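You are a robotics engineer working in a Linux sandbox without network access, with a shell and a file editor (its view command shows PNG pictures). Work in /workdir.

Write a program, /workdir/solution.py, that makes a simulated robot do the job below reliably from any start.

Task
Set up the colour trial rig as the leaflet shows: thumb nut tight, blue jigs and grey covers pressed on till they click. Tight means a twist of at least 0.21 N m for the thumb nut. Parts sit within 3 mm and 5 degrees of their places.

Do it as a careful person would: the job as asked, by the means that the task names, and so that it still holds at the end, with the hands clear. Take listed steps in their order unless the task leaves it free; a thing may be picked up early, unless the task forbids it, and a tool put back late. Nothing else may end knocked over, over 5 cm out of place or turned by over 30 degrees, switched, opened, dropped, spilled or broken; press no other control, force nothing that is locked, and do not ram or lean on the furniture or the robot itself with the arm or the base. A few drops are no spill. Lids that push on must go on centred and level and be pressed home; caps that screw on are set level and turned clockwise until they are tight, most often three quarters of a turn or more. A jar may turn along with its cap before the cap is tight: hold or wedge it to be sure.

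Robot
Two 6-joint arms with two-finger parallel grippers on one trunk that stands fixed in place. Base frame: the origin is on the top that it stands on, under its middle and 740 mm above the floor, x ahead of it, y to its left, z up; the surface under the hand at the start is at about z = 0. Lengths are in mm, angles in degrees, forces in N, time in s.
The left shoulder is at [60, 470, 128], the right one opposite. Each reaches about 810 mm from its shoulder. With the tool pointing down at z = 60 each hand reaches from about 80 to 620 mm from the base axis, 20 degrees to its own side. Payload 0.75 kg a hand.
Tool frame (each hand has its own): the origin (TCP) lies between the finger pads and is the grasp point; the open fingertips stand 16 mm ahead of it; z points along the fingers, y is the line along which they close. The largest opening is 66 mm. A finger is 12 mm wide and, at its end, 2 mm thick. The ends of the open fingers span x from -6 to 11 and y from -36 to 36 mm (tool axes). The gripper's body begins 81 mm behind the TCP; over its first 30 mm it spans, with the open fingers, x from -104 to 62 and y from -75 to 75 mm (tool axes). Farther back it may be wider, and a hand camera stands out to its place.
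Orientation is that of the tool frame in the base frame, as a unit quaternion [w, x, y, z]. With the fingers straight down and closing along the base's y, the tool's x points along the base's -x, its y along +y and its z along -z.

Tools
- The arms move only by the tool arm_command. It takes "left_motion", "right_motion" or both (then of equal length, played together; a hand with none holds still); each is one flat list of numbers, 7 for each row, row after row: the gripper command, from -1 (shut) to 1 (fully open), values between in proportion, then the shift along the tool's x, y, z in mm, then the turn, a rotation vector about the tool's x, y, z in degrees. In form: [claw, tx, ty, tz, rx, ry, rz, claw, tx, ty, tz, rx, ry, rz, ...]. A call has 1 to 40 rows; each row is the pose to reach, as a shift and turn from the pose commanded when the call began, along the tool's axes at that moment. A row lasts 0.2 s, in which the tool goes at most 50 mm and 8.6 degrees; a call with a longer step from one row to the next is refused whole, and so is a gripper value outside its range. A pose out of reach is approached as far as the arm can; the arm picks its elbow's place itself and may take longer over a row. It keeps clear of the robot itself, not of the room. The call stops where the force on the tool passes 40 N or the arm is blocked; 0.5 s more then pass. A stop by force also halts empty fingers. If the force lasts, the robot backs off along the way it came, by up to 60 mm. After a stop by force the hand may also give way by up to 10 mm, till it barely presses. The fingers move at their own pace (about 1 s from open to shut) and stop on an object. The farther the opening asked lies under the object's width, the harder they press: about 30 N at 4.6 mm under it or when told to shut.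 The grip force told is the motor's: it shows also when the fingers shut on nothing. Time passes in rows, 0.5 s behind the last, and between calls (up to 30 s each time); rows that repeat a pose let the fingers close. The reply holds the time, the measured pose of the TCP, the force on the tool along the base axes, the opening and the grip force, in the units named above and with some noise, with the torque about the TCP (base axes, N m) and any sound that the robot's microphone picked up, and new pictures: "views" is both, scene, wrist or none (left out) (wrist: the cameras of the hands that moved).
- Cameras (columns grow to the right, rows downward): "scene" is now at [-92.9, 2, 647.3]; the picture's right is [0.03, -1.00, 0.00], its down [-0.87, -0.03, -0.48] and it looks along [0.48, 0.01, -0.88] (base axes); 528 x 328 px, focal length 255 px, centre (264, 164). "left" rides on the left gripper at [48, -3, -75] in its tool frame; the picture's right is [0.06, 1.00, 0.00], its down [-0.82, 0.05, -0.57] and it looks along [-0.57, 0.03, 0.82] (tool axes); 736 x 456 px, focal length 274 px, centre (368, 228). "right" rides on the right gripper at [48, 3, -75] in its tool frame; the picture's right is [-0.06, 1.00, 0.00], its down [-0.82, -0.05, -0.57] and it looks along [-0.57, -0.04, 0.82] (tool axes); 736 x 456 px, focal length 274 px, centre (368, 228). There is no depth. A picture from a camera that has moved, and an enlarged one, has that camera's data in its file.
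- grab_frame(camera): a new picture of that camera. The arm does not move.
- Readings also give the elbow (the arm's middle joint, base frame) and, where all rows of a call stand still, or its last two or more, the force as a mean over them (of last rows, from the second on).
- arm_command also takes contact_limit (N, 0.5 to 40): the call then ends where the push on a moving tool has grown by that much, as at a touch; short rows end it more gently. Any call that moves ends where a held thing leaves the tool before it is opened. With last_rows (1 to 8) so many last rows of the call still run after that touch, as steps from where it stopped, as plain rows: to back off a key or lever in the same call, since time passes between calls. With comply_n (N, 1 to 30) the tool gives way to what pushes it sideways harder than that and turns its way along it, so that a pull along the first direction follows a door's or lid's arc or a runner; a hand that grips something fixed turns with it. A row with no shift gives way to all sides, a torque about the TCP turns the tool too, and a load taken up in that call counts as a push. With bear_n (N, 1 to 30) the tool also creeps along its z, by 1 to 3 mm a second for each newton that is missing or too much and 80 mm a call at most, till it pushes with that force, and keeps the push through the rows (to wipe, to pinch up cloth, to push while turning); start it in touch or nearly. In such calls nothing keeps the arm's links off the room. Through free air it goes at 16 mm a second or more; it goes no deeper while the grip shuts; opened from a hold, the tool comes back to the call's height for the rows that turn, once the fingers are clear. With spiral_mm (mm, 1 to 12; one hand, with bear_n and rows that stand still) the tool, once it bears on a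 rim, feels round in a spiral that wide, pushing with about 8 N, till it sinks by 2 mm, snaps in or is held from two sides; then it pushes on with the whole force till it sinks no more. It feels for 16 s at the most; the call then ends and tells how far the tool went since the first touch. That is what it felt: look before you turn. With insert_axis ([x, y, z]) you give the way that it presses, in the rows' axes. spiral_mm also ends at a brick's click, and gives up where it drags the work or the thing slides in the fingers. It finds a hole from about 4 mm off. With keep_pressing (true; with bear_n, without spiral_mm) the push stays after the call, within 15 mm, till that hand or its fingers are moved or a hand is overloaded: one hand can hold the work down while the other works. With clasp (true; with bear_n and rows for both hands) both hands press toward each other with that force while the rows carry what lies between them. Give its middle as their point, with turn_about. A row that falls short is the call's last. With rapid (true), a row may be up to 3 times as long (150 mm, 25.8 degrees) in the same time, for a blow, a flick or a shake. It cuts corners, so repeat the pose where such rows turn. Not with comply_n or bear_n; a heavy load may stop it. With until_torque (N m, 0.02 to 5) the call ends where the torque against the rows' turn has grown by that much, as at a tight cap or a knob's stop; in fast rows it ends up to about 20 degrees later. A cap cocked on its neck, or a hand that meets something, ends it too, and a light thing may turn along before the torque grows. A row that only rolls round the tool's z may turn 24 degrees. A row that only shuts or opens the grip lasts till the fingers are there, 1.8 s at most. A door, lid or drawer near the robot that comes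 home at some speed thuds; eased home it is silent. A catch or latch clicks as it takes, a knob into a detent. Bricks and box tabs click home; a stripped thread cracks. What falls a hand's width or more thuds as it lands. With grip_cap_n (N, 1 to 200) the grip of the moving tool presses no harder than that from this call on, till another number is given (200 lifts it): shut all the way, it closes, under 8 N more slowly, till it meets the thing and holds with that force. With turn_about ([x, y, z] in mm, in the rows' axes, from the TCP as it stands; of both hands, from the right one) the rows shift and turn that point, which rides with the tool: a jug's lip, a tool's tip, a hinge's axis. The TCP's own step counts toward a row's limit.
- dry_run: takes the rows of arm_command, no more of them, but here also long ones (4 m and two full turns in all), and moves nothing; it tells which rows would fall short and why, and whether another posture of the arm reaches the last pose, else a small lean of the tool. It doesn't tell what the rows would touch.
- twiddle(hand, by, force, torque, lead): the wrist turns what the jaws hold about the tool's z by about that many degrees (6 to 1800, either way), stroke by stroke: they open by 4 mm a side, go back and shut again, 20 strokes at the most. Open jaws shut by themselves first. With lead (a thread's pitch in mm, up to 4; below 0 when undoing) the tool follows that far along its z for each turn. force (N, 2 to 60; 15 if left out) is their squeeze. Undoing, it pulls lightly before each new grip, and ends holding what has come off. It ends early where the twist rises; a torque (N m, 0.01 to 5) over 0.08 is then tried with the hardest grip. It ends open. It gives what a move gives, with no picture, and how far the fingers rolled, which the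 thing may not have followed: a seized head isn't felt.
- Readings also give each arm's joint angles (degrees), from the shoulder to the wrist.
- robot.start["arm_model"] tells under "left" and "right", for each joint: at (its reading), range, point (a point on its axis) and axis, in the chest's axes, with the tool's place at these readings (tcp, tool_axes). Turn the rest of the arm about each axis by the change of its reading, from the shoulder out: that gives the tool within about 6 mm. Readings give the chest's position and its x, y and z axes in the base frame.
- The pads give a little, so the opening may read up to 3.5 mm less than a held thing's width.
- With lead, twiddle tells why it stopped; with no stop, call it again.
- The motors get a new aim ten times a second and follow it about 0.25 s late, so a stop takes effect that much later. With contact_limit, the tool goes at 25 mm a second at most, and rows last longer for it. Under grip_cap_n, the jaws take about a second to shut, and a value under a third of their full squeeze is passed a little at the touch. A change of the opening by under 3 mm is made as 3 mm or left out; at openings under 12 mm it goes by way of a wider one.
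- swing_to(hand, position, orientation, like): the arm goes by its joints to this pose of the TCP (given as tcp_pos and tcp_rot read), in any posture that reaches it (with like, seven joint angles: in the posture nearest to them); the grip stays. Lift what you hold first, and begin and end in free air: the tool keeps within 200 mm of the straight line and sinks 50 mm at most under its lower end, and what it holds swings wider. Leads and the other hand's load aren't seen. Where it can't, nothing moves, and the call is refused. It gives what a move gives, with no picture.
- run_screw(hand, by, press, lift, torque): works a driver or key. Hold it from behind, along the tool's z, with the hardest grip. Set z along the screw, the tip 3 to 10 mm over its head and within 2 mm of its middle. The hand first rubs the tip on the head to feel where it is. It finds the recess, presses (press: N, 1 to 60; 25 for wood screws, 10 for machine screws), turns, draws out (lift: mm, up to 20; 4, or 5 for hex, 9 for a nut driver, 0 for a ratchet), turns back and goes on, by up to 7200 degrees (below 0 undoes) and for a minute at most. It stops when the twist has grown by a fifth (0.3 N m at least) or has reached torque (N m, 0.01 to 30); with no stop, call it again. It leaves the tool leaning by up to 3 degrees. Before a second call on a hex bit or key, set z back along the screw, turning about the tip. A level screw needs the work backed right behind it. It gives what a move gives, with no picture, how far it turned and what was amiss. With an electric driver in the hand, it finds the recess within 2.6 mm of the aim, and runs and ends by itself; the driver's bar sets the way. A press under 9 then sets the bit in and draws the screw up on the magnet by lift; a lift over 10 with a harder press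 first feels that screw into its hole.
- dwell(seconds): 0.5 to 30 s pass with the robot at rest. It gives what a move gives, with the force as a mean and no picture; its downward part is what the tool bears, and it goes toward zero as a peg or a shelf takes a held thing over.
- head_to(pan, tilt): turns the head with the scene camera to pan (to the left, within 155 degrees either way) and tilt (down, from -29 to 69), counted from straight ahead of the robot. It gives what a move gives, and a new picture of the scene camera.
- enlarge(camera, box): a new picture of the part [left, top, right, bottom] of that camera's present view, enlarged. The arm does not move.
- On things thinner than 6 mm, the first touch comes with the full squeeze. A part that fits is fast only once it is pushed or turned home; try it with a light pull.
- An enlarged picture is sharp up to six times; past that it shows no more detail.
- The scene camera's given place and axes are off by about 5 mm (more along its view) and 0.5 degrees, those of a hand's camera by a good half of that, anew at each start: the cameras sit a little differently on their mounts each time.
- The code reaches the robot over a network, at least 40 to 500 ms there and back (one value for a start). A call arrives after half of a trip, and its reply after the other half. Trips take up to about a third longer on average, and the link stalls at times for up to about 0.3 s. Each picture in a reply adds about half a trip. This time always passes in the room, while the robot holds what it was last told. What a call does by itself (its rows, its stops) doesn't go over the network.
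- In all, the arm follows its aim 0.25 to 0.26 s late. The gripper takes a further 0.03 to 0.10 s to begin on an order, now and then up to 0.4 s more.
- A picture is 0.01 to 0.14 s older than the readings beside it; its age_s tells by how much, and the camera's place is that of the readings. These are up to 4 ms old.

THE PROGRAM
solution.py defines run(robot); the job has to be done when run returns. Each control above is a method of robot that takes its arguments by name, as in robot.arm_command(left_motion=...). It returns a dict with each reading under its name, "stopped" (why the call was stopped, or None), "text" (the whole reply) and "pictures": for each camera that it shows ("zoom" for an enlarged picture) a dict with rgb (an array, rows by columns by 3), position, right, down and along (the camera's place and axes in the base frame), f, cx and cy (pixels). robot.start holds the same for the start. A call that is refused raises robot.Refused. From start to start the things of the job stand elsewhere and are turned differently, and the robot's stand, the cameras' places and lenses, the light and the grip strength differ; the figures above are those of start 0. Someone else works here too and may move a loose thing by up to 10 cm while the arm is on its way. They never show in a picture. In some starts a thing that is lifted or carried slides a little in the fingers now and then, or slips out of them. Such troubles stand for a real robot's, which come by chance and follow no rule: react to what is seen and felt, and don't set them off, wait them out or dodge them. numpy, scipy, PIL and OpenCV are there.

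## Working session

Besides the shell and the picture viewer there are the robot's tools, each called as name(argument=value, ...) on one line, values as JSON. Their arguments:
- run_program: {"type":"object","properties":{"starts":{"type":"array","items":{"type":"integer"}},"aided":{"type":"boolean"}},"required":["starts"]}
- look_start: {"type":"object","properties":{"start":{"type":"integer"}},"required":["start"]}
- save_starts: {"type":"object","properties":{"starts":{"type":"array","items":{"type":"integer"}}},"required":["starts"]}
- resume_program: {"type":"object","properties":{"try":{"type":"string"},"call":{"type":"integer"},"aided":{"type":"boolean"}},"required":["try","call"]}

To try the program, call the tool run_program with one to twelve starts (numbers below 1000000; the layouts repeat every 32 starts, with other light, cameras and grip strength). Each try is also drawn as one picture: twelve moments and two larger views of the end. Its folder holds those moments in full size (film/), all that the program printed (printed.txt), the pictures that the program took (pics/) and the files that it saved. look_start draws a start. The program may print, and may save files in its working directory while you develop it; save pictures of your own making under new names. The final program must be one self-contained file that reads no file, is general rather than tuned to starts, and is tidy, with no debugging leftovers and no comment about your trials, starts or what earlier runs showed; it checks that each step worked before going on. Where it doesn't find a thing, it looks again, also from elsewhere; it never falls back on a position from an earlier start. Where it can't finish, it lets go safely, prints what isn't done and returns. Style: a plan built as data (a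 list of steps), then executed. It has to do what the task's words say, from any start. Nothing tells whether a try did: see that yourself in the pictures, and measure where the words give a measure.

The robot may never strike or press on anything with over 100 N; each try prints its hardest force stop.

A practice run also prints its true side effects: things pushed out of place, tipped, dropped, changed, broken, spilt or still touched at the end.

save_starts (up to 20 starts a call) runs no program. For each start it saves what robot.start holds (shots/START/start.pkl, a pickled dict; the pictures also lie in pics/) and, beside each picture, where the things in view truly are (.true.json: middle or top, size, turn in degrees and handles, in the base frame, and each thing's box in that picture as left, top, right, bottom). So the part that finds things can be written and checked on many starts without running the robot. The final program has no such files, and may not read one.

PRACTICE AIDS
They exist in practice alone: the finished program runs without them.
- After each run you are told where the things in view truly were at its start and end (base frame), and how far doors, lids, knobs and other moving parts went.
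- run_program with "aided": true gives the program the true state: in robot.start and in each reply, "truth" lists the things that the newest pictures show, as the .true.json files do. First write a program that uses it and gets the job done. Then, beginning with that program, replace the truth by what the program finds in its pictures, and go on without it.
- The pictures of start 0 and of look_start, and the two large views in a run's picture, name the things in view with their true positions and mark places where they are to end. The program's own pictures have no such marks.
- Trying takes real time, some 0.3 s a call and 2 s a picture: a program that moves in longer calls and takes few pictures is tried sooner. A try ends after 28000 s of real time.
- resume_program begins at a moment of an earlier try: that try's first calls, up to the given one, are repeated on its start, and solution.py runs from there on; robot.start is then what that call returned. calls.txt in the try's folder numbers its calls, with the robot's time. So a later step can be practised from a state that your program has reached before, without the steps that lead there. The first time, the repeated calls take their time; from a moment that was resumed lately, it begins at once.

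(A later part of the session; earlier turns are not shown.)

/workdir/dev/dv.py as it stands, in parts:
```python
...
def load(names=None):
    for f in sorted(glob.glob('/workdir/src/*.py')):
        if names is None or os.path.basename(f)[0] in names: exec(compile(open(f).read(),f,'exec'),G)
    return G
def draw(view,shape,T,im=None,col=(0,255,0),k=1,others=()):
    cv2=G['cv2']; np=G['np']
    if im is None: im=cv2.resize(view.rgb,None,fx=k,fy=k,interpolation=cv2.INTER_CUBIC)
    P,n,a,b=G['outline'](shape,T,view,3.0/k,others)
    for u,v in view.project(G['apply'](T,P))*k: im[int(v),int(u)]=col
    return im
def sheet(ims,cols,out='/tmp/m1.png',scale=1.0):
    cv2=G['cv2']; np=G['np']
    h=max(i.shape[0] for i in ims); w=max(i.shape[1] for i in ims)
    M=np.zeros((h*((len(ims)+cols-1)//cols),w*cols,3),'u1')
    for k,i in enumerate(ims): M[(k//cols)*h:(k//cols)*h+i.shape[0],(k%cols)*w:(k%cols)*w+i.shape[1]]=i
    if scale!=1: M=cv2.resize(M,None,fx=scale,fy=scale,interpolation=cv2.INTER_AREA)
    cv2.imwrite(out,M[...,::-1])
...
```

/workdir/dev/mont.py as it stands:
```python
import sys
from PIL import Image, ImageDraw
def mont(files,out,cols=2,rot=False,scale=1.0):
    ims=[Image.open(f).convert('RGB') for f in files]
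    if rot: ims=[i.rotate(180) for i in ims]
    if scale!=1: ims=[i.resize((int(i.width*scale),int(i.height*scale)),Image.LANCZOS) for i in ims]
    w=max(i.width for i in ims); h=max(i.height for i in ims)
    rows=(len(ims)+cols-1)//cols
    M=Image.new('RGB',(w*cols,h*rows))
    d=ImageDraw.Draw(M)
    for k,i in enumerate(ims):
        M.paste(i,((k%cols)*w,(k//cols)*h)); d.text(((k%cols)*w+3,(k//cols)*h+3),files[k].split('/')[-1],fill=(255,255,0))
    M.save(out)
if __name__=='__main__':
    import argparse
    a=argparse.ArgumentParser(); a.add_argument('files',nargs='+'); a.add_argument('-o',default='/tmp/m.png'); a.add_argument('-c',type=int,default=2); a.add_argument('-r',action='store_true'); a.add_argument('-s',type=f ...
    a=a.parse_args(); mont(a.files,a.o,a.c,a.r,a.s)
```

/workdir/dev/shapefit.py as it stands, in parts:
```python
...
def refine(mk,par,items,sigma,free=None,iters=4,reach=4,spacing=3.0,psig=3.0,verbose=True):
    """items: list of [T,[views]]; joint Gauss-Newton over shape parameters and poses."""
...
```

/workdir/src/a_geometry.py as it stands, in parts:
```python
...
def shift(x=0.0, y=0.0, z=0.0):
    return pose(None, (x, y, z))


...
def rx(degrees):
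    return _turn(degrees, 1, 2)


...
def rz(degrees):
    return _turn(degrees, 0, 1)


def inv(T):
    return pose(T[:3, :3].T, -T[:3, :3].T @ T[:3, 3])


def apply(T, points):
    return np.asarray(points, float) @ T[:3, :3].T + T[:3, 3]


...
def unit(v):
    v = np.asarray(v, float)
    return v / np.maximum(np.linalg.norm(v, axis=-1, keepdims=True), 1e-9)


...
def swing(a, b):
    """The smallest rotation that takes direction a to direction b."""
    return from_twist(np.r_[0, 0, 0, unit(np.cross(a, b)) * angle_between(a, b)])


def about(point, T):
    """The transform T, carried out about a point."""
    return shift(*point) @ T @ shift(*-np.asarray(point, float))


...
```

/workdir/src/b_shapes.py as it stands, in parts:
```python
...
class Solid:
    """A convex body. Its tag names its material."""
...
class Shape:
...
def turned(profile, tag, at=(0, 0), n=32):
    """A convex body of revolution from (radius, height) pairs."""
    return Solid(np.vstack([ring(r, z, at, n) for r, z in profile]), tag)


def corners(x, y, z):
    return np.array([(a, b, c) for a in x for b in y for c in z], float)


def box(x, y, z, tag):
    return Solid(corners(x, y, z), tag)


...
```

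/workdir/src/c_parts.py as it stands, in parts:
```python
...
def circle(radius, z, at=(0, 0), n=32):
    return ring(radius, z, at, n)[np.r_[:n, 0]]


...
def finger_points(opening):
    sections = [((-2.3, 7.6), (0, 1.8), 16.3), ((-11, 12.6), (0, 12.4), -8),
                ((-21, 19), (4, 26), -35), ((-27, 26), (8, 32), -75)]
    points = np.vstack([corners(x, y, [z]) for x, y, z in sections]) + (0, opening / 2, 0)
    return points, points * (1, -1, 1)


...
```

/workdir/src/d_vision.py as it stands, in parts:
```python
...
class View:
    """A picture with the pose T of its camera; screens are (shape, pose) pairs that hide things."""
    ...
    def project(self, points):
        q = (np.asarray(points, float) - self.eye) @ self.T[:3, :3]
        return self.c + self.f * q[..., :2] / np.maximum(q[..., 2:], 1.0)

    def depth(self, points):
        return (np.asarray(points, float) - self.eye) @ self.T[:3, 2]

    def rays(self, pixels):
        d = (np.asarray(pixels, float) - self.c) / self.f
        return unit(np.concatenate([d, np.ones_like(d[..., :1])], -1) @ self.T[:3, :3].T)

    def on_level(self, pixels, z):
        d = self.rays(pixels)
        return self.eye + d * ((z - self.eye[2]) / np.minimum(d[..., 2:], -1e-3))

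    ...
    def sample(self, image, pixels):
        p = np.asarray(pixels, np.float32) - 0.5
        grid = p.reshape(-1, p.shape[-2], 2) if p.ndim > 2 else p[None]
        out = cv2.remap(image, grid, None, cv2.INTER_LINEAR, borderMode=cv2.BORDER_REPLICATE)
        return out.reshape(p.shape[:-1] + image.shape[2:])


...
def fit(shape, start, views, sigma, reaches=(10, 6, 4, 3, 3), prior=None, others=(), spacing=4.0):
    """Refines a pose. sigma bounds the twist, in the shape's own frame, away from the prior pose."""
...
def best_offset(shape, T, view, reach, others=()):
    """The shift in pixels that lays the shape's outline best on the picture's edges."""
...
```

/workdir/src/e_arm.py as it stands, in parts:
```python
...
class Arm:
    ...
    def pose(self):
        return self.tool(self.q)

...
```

View /tmp/m2.png

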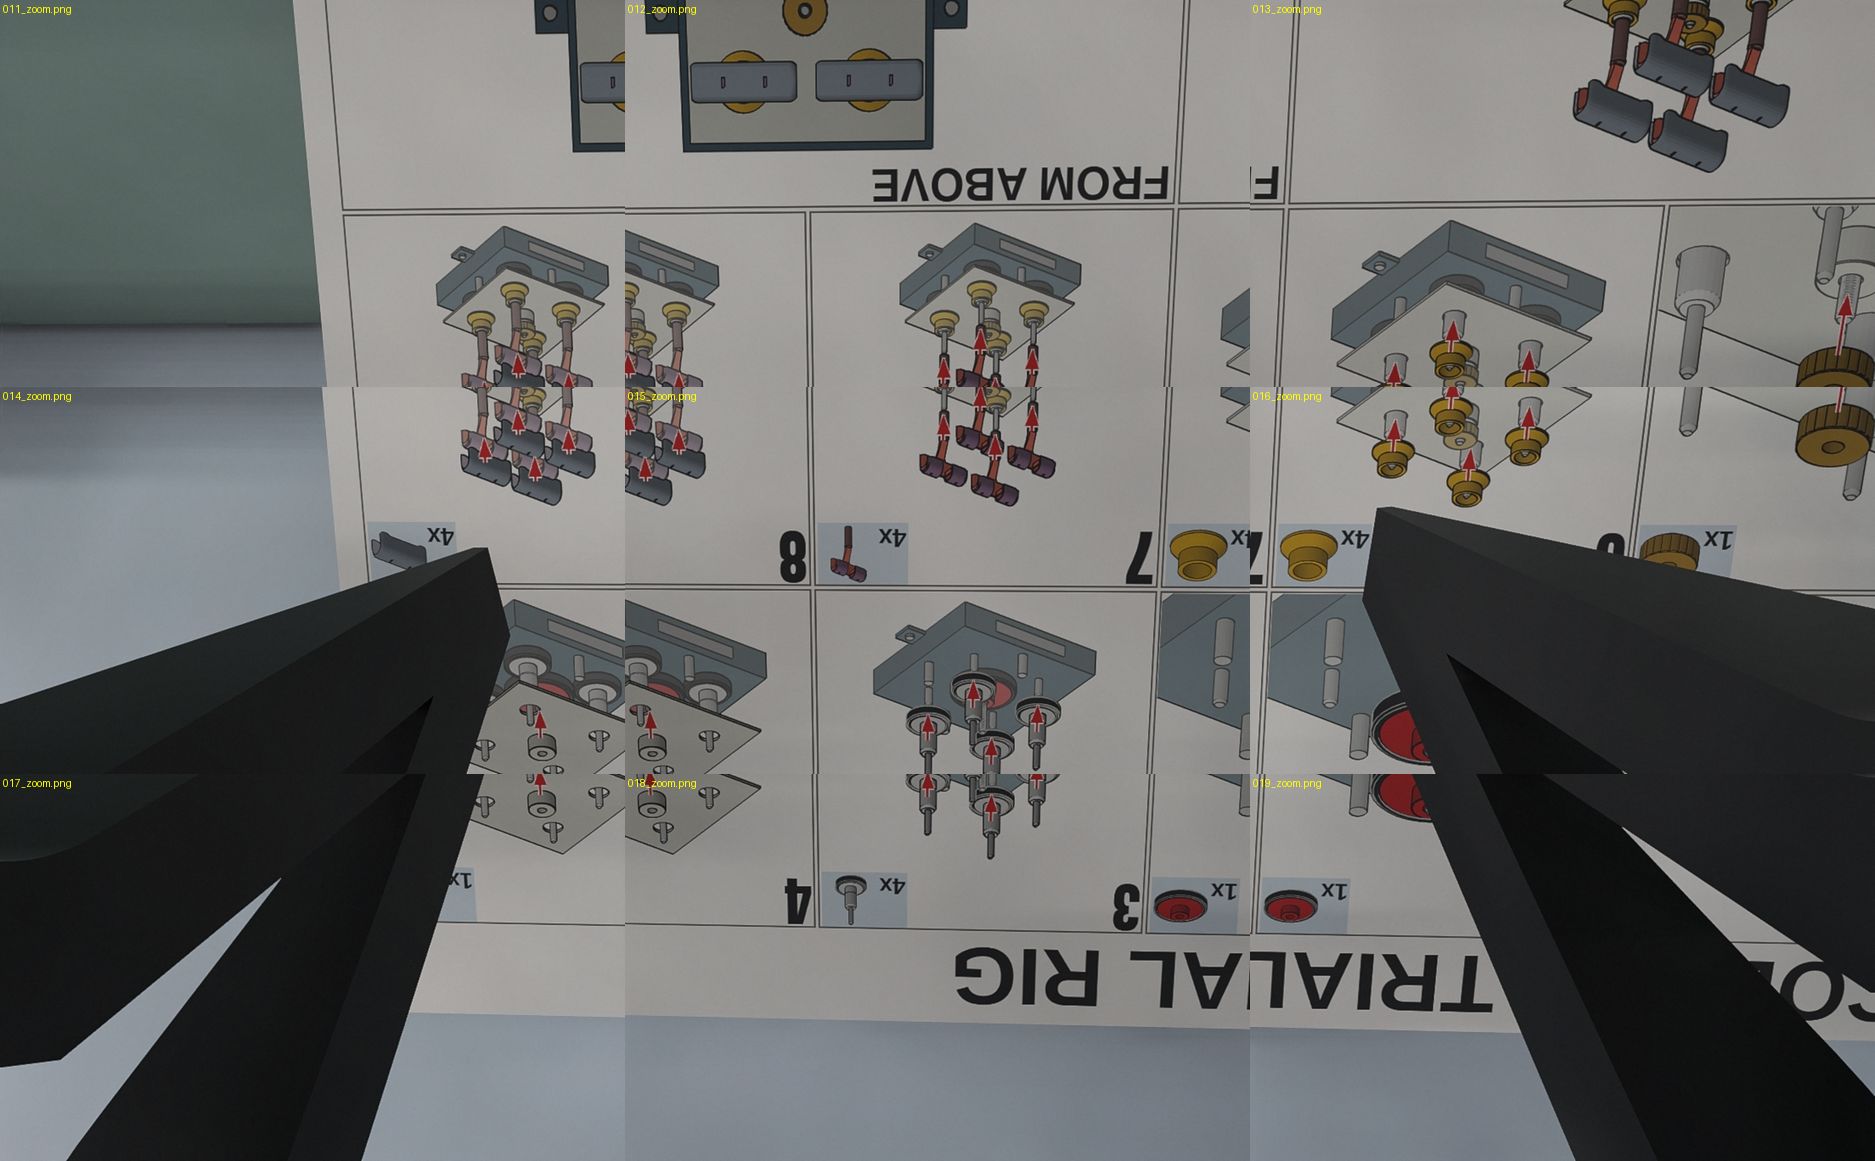

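```bash
cd /workdir && cat > dev/m1.py <<'E'
import sys; sys.path.insert(0,'/workdir/dev')
from shapefit import *; globals().update(load('abcd'))
L=pickle.load(open('runs/017_start0/log.pkl','rb'))
def views(tag):
    out=[]
    for e in L:
        if e['tag']==tag:
            v=View(e['zoom'],e['T']); m=np.zeros(v.blocked.shape,np.uint8)
            for f in finger_points(e['width']):
                w=apply(e['tool'],np.vstack([np.linspace(a,b,8) for a in f for b in f])); cv2.fillConvexPoly(m,cv2.convexHull(v.project(w[v.depth(w)>15]).astype(np.int32)),1)
            v.blocked=cv2.dilate(m,np.ones((31,31),'u1'))>0; out.append(v)
    return out
def wheel(R=35.5,R0=34.3,h=12,b=1.2,rd=31,rh=12,H=24,rb=5.25):
    return Shape([turned([(R0,0),(R,b),(R,h-b),(R0,h)],'black'),turned([(rh,h),(rh,H)],'red')],[circle(rd,h),circle(rb,H)])
def spindle(R=24,R0=22.8,h=12,b=1.2,rd=19,rb=9,H=50,rt=3,Z=81,c=1):
    return Shape([turned([(R0,0),(R,b),(R,h-b),(R0,h)],'black'),turned([(rb,h),(rb,H-c),(rb-c,H)],'steel'),turned([(rt,H),(rt,Z-1),(rt-1,Z)],'steel',n=16)],[circle(rd,h)])
def shield(a=80,h=3,rh=13,H=19,ro=10.5,rb=4.25,d=42.43):
    return Shape([box((-a,a),(-a,a),(0,h),'white'),turned([(rh,h),(rh,H)],'white')],[circle(rb,H)]+[circle(ro,h,(i*d,j*d)) for i in(1,-1) for j in(1,-1)])
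def nut(R=15,H=15,rb=4):
    return Shape([turned([(R,0),(R,H)],'brass')],[circle(rb,H)])
def cone(R=19,h0=2,h=9,rn=12.5,H=20,rb=9.25):
    return Shape([turned([(R,0),(R,h0),(rn,h)],'yellow'),turned([(rn,h),(rn,H)],'yellow')],[circle(rb,H)])
import inspect
def defaults(f): return {k:v.default for k,v in inspect.signature(f).parameters.items()}
if __name__=='__main__':
  ims=[]
  for name,mk,T0 in (('wheel',wheel,shift(228,205,0)),('spindle',spindle,shift(138,262,0)),('shield',shield,shift(435,223,0)@rz(-2)),('nut',nut,shift(212,21,0)),('cone',cone,shift(350,-211,0))):
    V=views(name); S=mk(); items=[]
    for v in V:
        mid=v.project(apply(T0,S.centre)); o=best_offset(S,T0,v,60)
        T=about(v.eye,swing(v.rays(mid),v.rays(mid+o)))@T0; T=shift(*(v.on_level(v.project(T[:3,3]),0)))@pose(T0[:3,:3])
        F=fit(S,T,[v],[5,5,.5,.3,.3,3 if name=='shield' else 0],(20,14,10,6,4)); items.append([F.T,[v]])
    print(name,np.round([i[0][:3,3]-T0[:3,3] for i in items],1).tolist())
    par=refine(mk,defaults(mk),items,[2,2,.15,.1,.1,1 if name=='shield' else 0],iters=6,reach=6,verbose=False); print(par, np.round(np.mean([i[0][:3,3]-T0[:3,3] for i in items],0),1))
    ims+=[draw(i[1][0],mk(**par),i[0]) for i in items[:4]]
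  sheet(ims,4,'/tmp/m1.png',0.66)
E
time python3 dev/m1.py
```

```text
wheel [[-0.1, -0.1, -0.8], [-0.1, 0.6, -0.4], [-0.3, -0.4, 0.6], [-1.1, 0.0, -0.3], [-0.1, -0.1, -0.5], [-0.2, 0.1, 0.2]]
{'R': 35.64, 'R0': 34.17, 'h': 12.01, 'b': 1.48, 'rd': 30.86, 'rh': 11.98, 'H': 24.1, 'rb': 5.4} [-0.4  0.  -0.2]
spindle [[1.3, 1.7, -0.0], [0.4, 1.3, 0.3], [1.4, 2.7, -0.6], [1.0, 2.8, -0.4], [1.1, 2.4, -0.1], [1.2, 1.6, 0.7]]
{'R': 24.07, 'R0': 22.73, 'h': 11.75, 'b': 1.34, 'rd': 19.92, 'rb': 9.0, 'H': 50.65, 'rt': 3.4, 'Z': 80.98, 'c': 2.77} [1.  2.1 0. ]
shield [[1.2, -4.5, -0.5], [1.0, -4.6, -0.0], [1.2, -3.6, -0.8], [0.6, -3.9, -0.8]]
{'a': 80.19, 'h': 2.18, 'rh': 13.87, 'H': 18.42, 'ro': 10.47, 'rb': 4.58, 'd': 42.56} [ 1.1 -4.2 -0.3]
nut [[-3.5, 0.7, -0.1], [-3.3, 0.3, -0.3], [-3.2, 0.5, -0.2], [-3.5, 1.0, -0.4], [-3.7, 0.6, -0.5], [-3.7, 0.4, -0.1]]
{'R': 14.81, 'H': 15.2, 'rb': 4.36} [-3.5  0.6 -0.2]
cone [[-4.4, -2.2, 1.5], [-4.7, -1.6, 0.6], [-3.6, -1.9, 0.2], [-3.8, -2.9, 1.1], [-4.7, -2.3, 0.9], [-3.4, -3.0, 1.4]]
{'R': 18.9, 'h0': 2.04, 'h': 8.96, 'rn': 12.95, 'H': 19.93, 'rb': 9.47} [-4.2 -2.4  0.9]
real	0m16.490s
user	0m20.322s
sys	0m1.088s
```

View /tmp/m1.png

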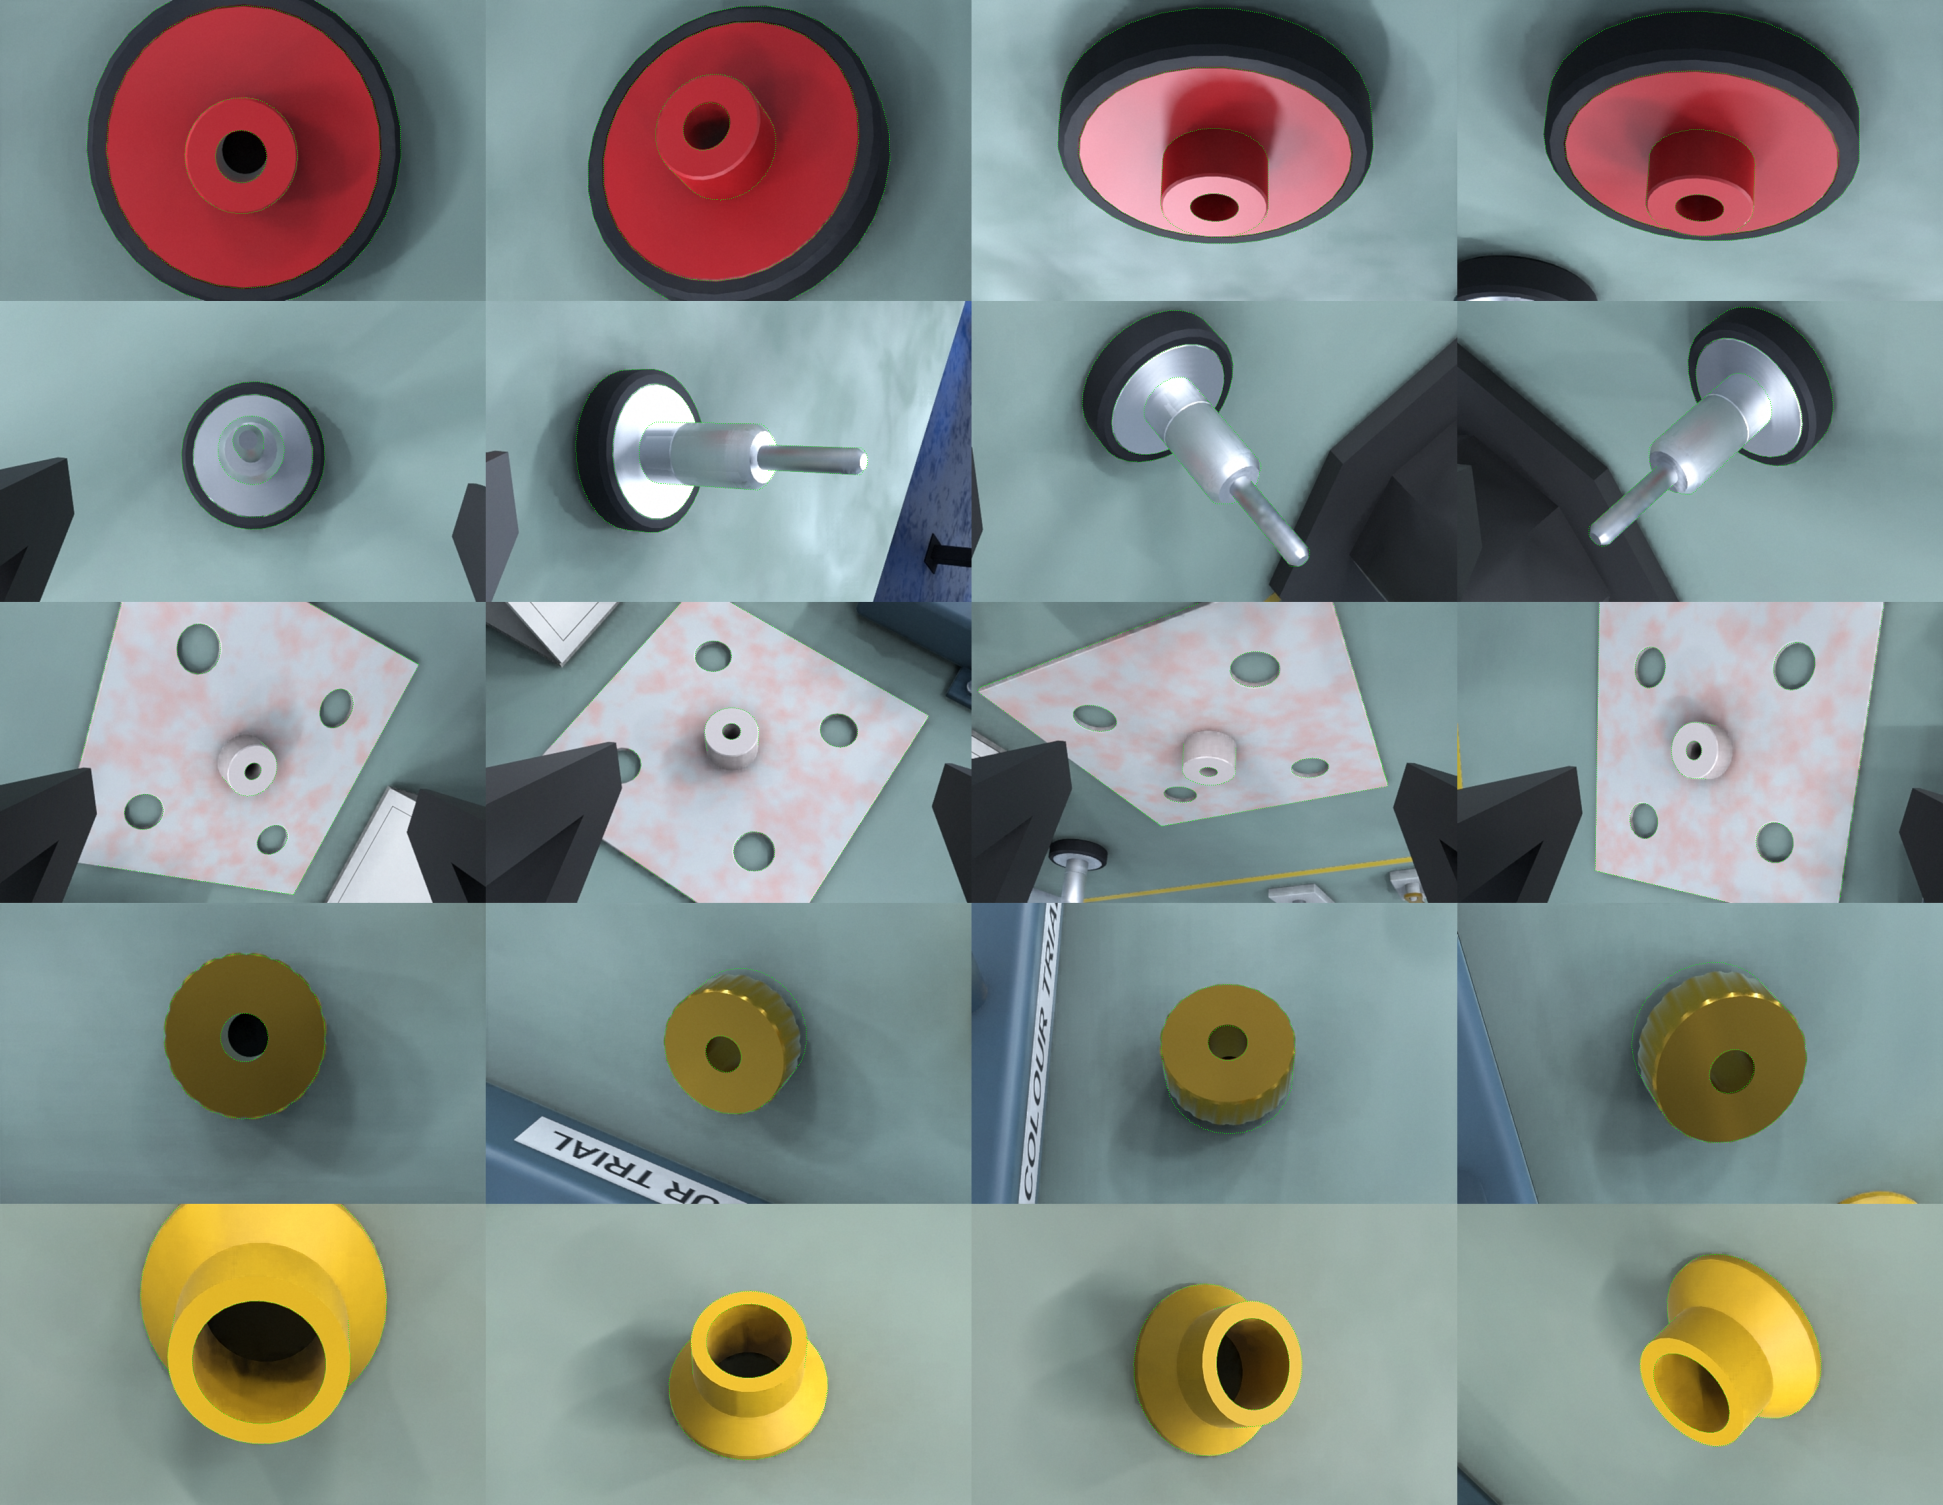

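```bash
cd /workdir && cat > dev/m2.py <<'E'
import sys; sys.path.insert(0,'/workdir/dev')
from m1 import *
# orthographic back-projections of the lying jig/cover, to read sections
def ortho(V,T,axis,level,ext,k=7):
    ims=[]
    for v in V:
        (a0,a1),(b0,b1)=ext; A,B=np.meshgrid(np.arange(a0,a1,1/k),np.arange(b1,b0,-1/k))
        P=np.stack([A,B],-1); P=np.insert(P,axis,level,axis=-1)
        im=v.sample(v.rgb,v.project(apply(T,P))).copy()
        for a in range(int(np.ceil(a0/10))*10,int(a1)+1,10): im[::3,min(int((a-a0)*k),im.shape[1]-1)]=(255,255,0)
        for b in range(int(np.ceil(b0/10))*10,int(b1)+1,10): im[min(int((b1-b)*k),im.shape[0]-1),::3]=(255,255,0)
        ims.append(im)
    return ims
def jig(rs=5.75,zs=40,n0=3.2,n1=4,n2=7.5,y0=0,y1=5,y2=8,t=2,z1=62,zb=73,zf=80,rc=10,Z=100,a=30,ac=2.5,e=33,re=7.5,g=8,zg=88,yc=0):
    th=np.radians(np.arange(0,181,22.5)); zc=Z-rc
    def arch(r): return [(yc+r*np.cos(q),zc+r*np.sin(q)) for q in th]
    S=[turned([(rs,0),(rs,zs)],'stem',n=16)]
    S+=[Solid(np.vstack([corners((-n0,n0),(y0-t,y0+t),[zs]),corners((-n1,n1),(y1-t,y1+t),[z1])]),'orange')]
    S+=[Solid(np.vstack([corners((-n1,n1),(y1-t,y1+t),[z1]),corners((-n2,n2),(y2-t,y2+t),[zb])]),'orange')]
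    for s in(1,-1):
        P=[(s*x,y,z) for x in(g,a-ac) for y,z in arch(rc)+[(yc+rc,zb),(yc-rc,zf)]]+[(s*a,y,z) for y,z in arch(rc-1.5)+[(yc+rc-1.5,zb),(yc-rc+1.5,zf)]]
        S+=[Solid(np.array(P),'head'),Solid(np.array([(s*x,y,z) for x in(a,e) for y,z in arch(re)+[(yc+re,zc-3),(yc-re,zc-3)]]),'orange')]
    S+=[box((-g,g),(yc+rc-2,yc+rc),(zb,zg),'head')]
    return Shape(S)
def lying(c,yaw,tilt,zc): return shift(*c)@rz(yaw)@rx(tilt)@shift(z=-zc)
if __name__=='__main__':
    V=views('jig'); S=jig()
    import json
    print([t for t in json.load(open('shots/0/pics/000_scene.true.json'))['things'] if t['name']=='trial jig'])
    best=[]
    for yaw in range(0,360,10):
        T=lying((106,-180,8),yaw,87,50); F=fit(S,T,V,[3,3,3,2,4,2],(16,10,6),spacing=8); best.append((F.support,yaw,F.T))
    s,yaw,T=max(best,key=lambda b:b[0]); print(s,yaw)
    T=fit(S,T,V,[3,3,3,3,4,3],(20,14,10,8,6,5)).T
    items=[[T,[v]] for v in V]
    par=refine(jig,defaults(jig),items,[.3,.3,.3,.2,.2,.2],iters=8,reach=7,verbose=False); print(par)
    T=fit(jig(**par),T,V,[3,3,3,3,4,3],(8,6,5)).T; print(np.round(T,3))
    pickle.dump((par,T),open('/tmp/jig.pkl','wb'))
    sheet([draw(i[1][0],jig(**par),i[0]) for i in items],3,'/tmp/m1.png',0.88)
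E
time python3 dev/m2.py
```

```text
[{'name': 'trial jig', 'centre': [504.0, 87.0, 8.0], 'size': [66.0, 20.0, 100.0], 'yaw': -43.0, 'tilt': 87, 'foot_top_z': [-4.0, 21.0], 'box': [232, 91, 261, 114]}, {'name': 'trial jig', 'centre': [513.0, -449.0, 8.0], 'size': [66.0, 20.0, 100.0], 'yaw': 133.0, 'tilt': 87, 'foot_top_z': [-4.0, 21.0]}, {'name': 'trial jig', 'centre': [109.0, -179.0, 8.0], 'size': [66.0, 20.0, 100.0], 'yaw': 68.0, 'tilt': 87, 'foot_top_z': [-4.0, 21.0], 'box': [328, 196, 355, 237]}]
0.2282465100288391 70
{'rs': 6.17, 'zs': 40.91, 'n0': 4.51, 'n1': 6.15, 'n2': 11.27, 'y0': 3.37, 'y1': 8.1, 'y2': 10.52, 't': 0.53, 'z1': 62.77, 'zb': 74.46, 'zf': 83.04, 'rc': 9.77, 'Z': 99.77, 'a': 31.13, 'ac': 2.5, 'e': 33.03, 're': 7.76, 'g': 8.12, 'zg': 87.31, 'yc': 0.6}
[[ 3.85000e-01 -2.90000e-02  9.22000e-01  6.01010e+01]
 [ 9.23000e-01  1.00000e-02 -3.85000e-01 -1.62381e+02]
 [ 2.00000e-03  1.00000e+00  3.10000e-02  7.04100e+00]
 [ 0.00000e+00  0.00000e+00  0.00000e+00  1.00000e+00]]
real	0m13.456s
user	0m13.006s
sys	0m0.195s
```

View /tmp/m1.png

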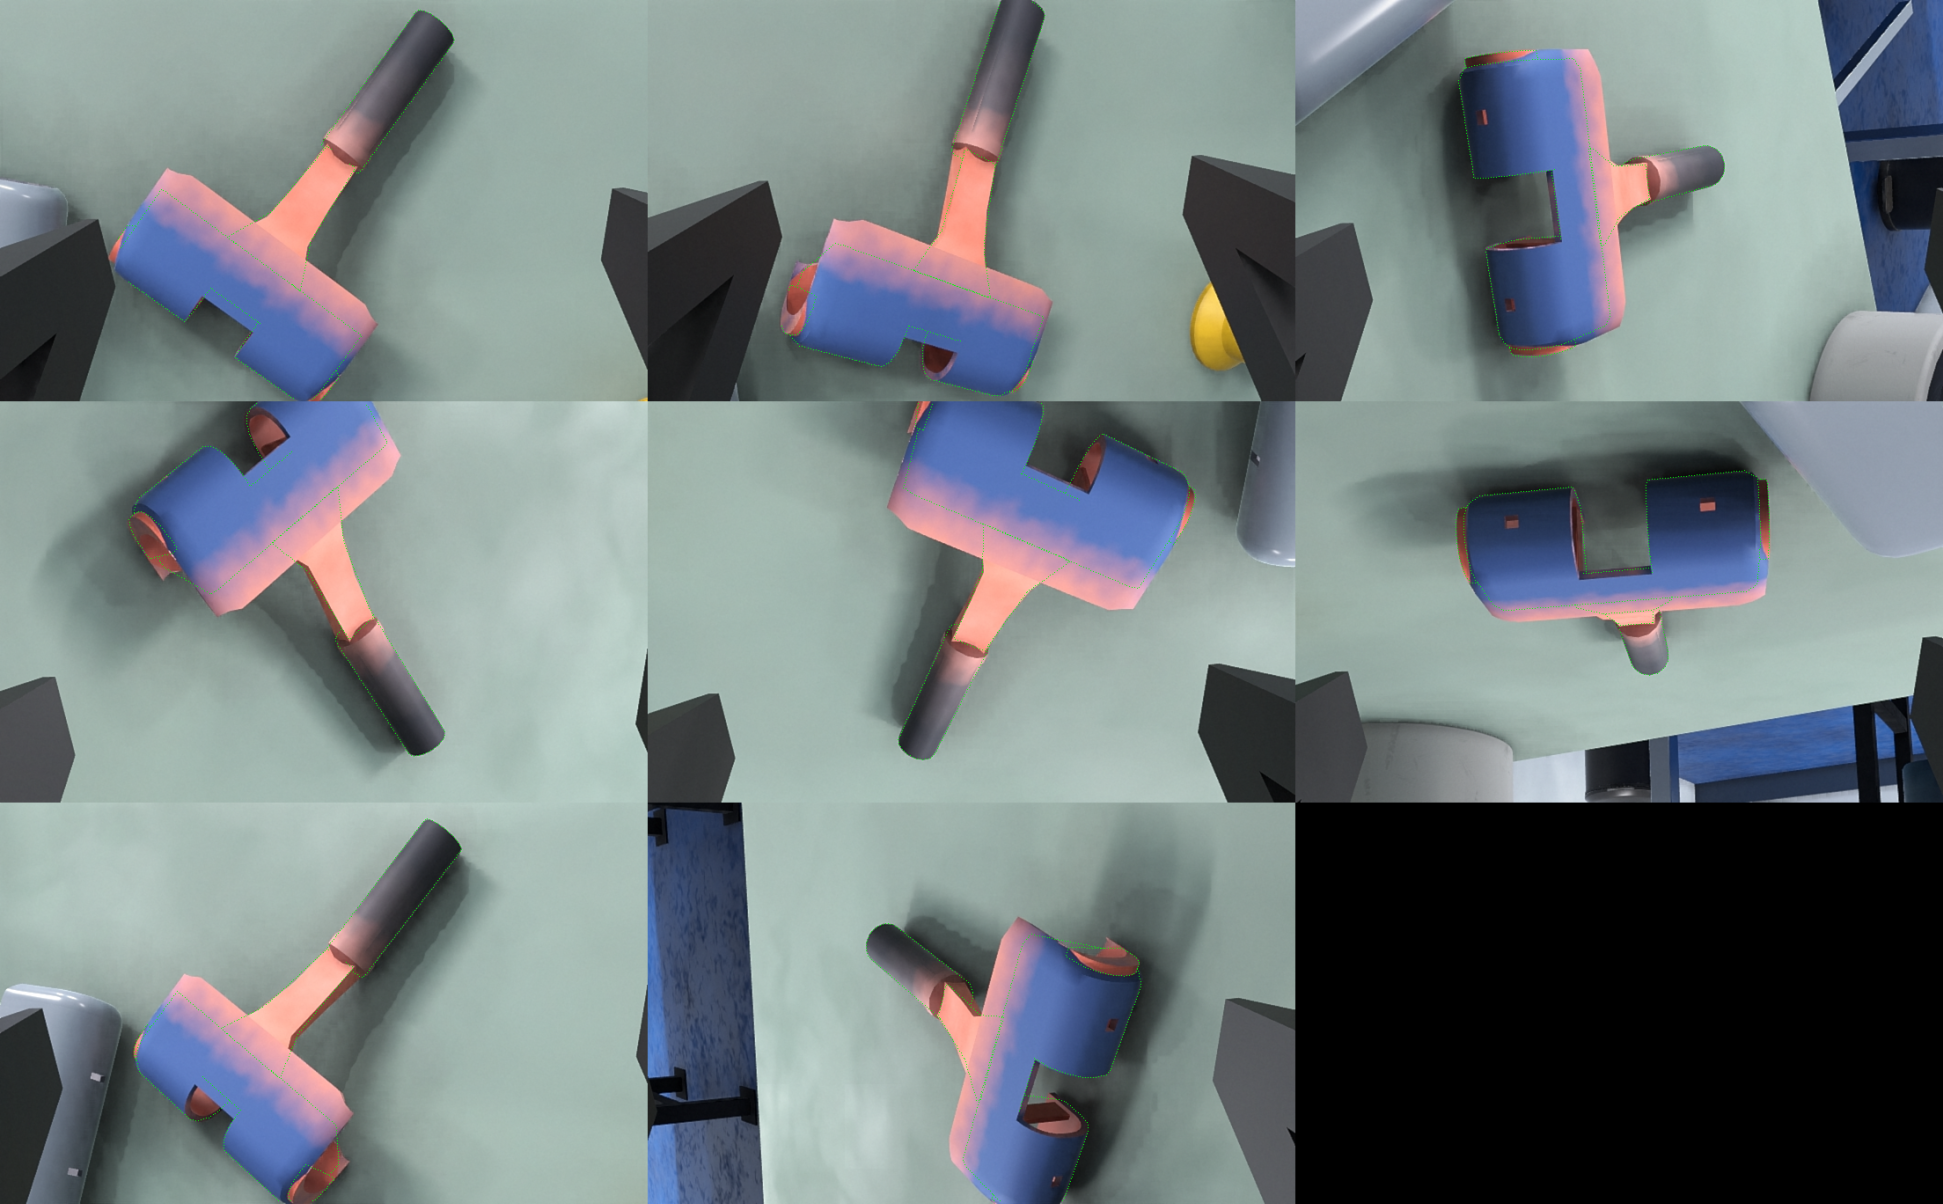

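```bash
cd /workdir && cat > dev/t1.py <<'E'
import sys; sys.path.insert(0,'/workdir/dev')
from m2 import *
V=views('jig'); par,T=pickle.load(open('/tmp/jig.pkl','rb'))
for v in V: print(np.round(unit(apply(inv(T),v.eye)-(0,0,70)),2))
ims=ortho(V,T,1,10,((-40,40),(30,105)),6)
sheet(ims,4,'/tmp/m1.png')
L6=pickle.load(open('runs/006_start0/log.pkl','rb')); print([(e['tag'],list(e)) for e in L6][:3],len(L6))
E
python3 dev/t1.py; python3 dev/mont.py $(ls runs/006_start0/pics/*zoom.png | head -24) -o /tmp/m2.png -c 5 -s 0.52
```

```text
[ 0.01  1.   -0.03]
[-0.46  0.89  0.06]
[-0.07  0.61  0.79]
[0.43 0.88 0.18]
[0.23 0.91 0.33]
[-0.08  0.4   0.91]
[ 0.51  0.86 -0.06]
[0.39 0.62 0.69]
[('start', ['tag', 'stopped', 'text', 'clock', 'left_tcp_pos', 'left_tcp_rot', 'left_wrist_force', 'left_moment', 'left_gripper_width', 'left_grasp_force', 'left_joint angles', 'left_elbow', 'right_tcp_pos', 'right_tcp_rot', 'right_wrist_force', 'right_moment', 'right_gripper_width', 'right_grasp_force', 'right_joint angles', 'right_elbow', 'chest position', 'chest axes', 'head pan, tilt', 'pictures']), ('', ['tag', 'stopped', 'text', 'clock', 'left_tcp_pos', 'left_tcp_rot', 'left_wrist_force', 'left_moment', 'left_gripper_width', 'left_grasp_force', 'left_joint angles', 'left_elbow', 'right_tcp_pos', 'right_tcp_rot', 'right_wrist_force', 'right_moment', 'right_gripper_width', 'right_grasp_force', 'right_joint angles', 'right_elbow', "left joints allow a turn about the tool's z of", 'chest position', 'chest axes', 'head pan, tilt', 'pictures', 'cmd', 'hand']), ('', ['tag', 'stopped', 'text', 'clock', 'left_tcp_pos', 'left_tcp_rot', 'left_wrist_force', 'left_moment', 'left_gripper_width', 'left_grasp_force', 'left_joint angles', 'left_elbow', 'right_tcp_pos', 'right_tcp_rot', 'right_wrist_force',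 'right_moment', 'right_gripper_width', 'right_grasp_force', 'right_joint angles', 'right_elbow', "right joints allow a turn about the tool's z of", 'chest position', 'chest axes', 'head pan, tilt', 'pictures', 'cmd', 'hand'])] 89
```

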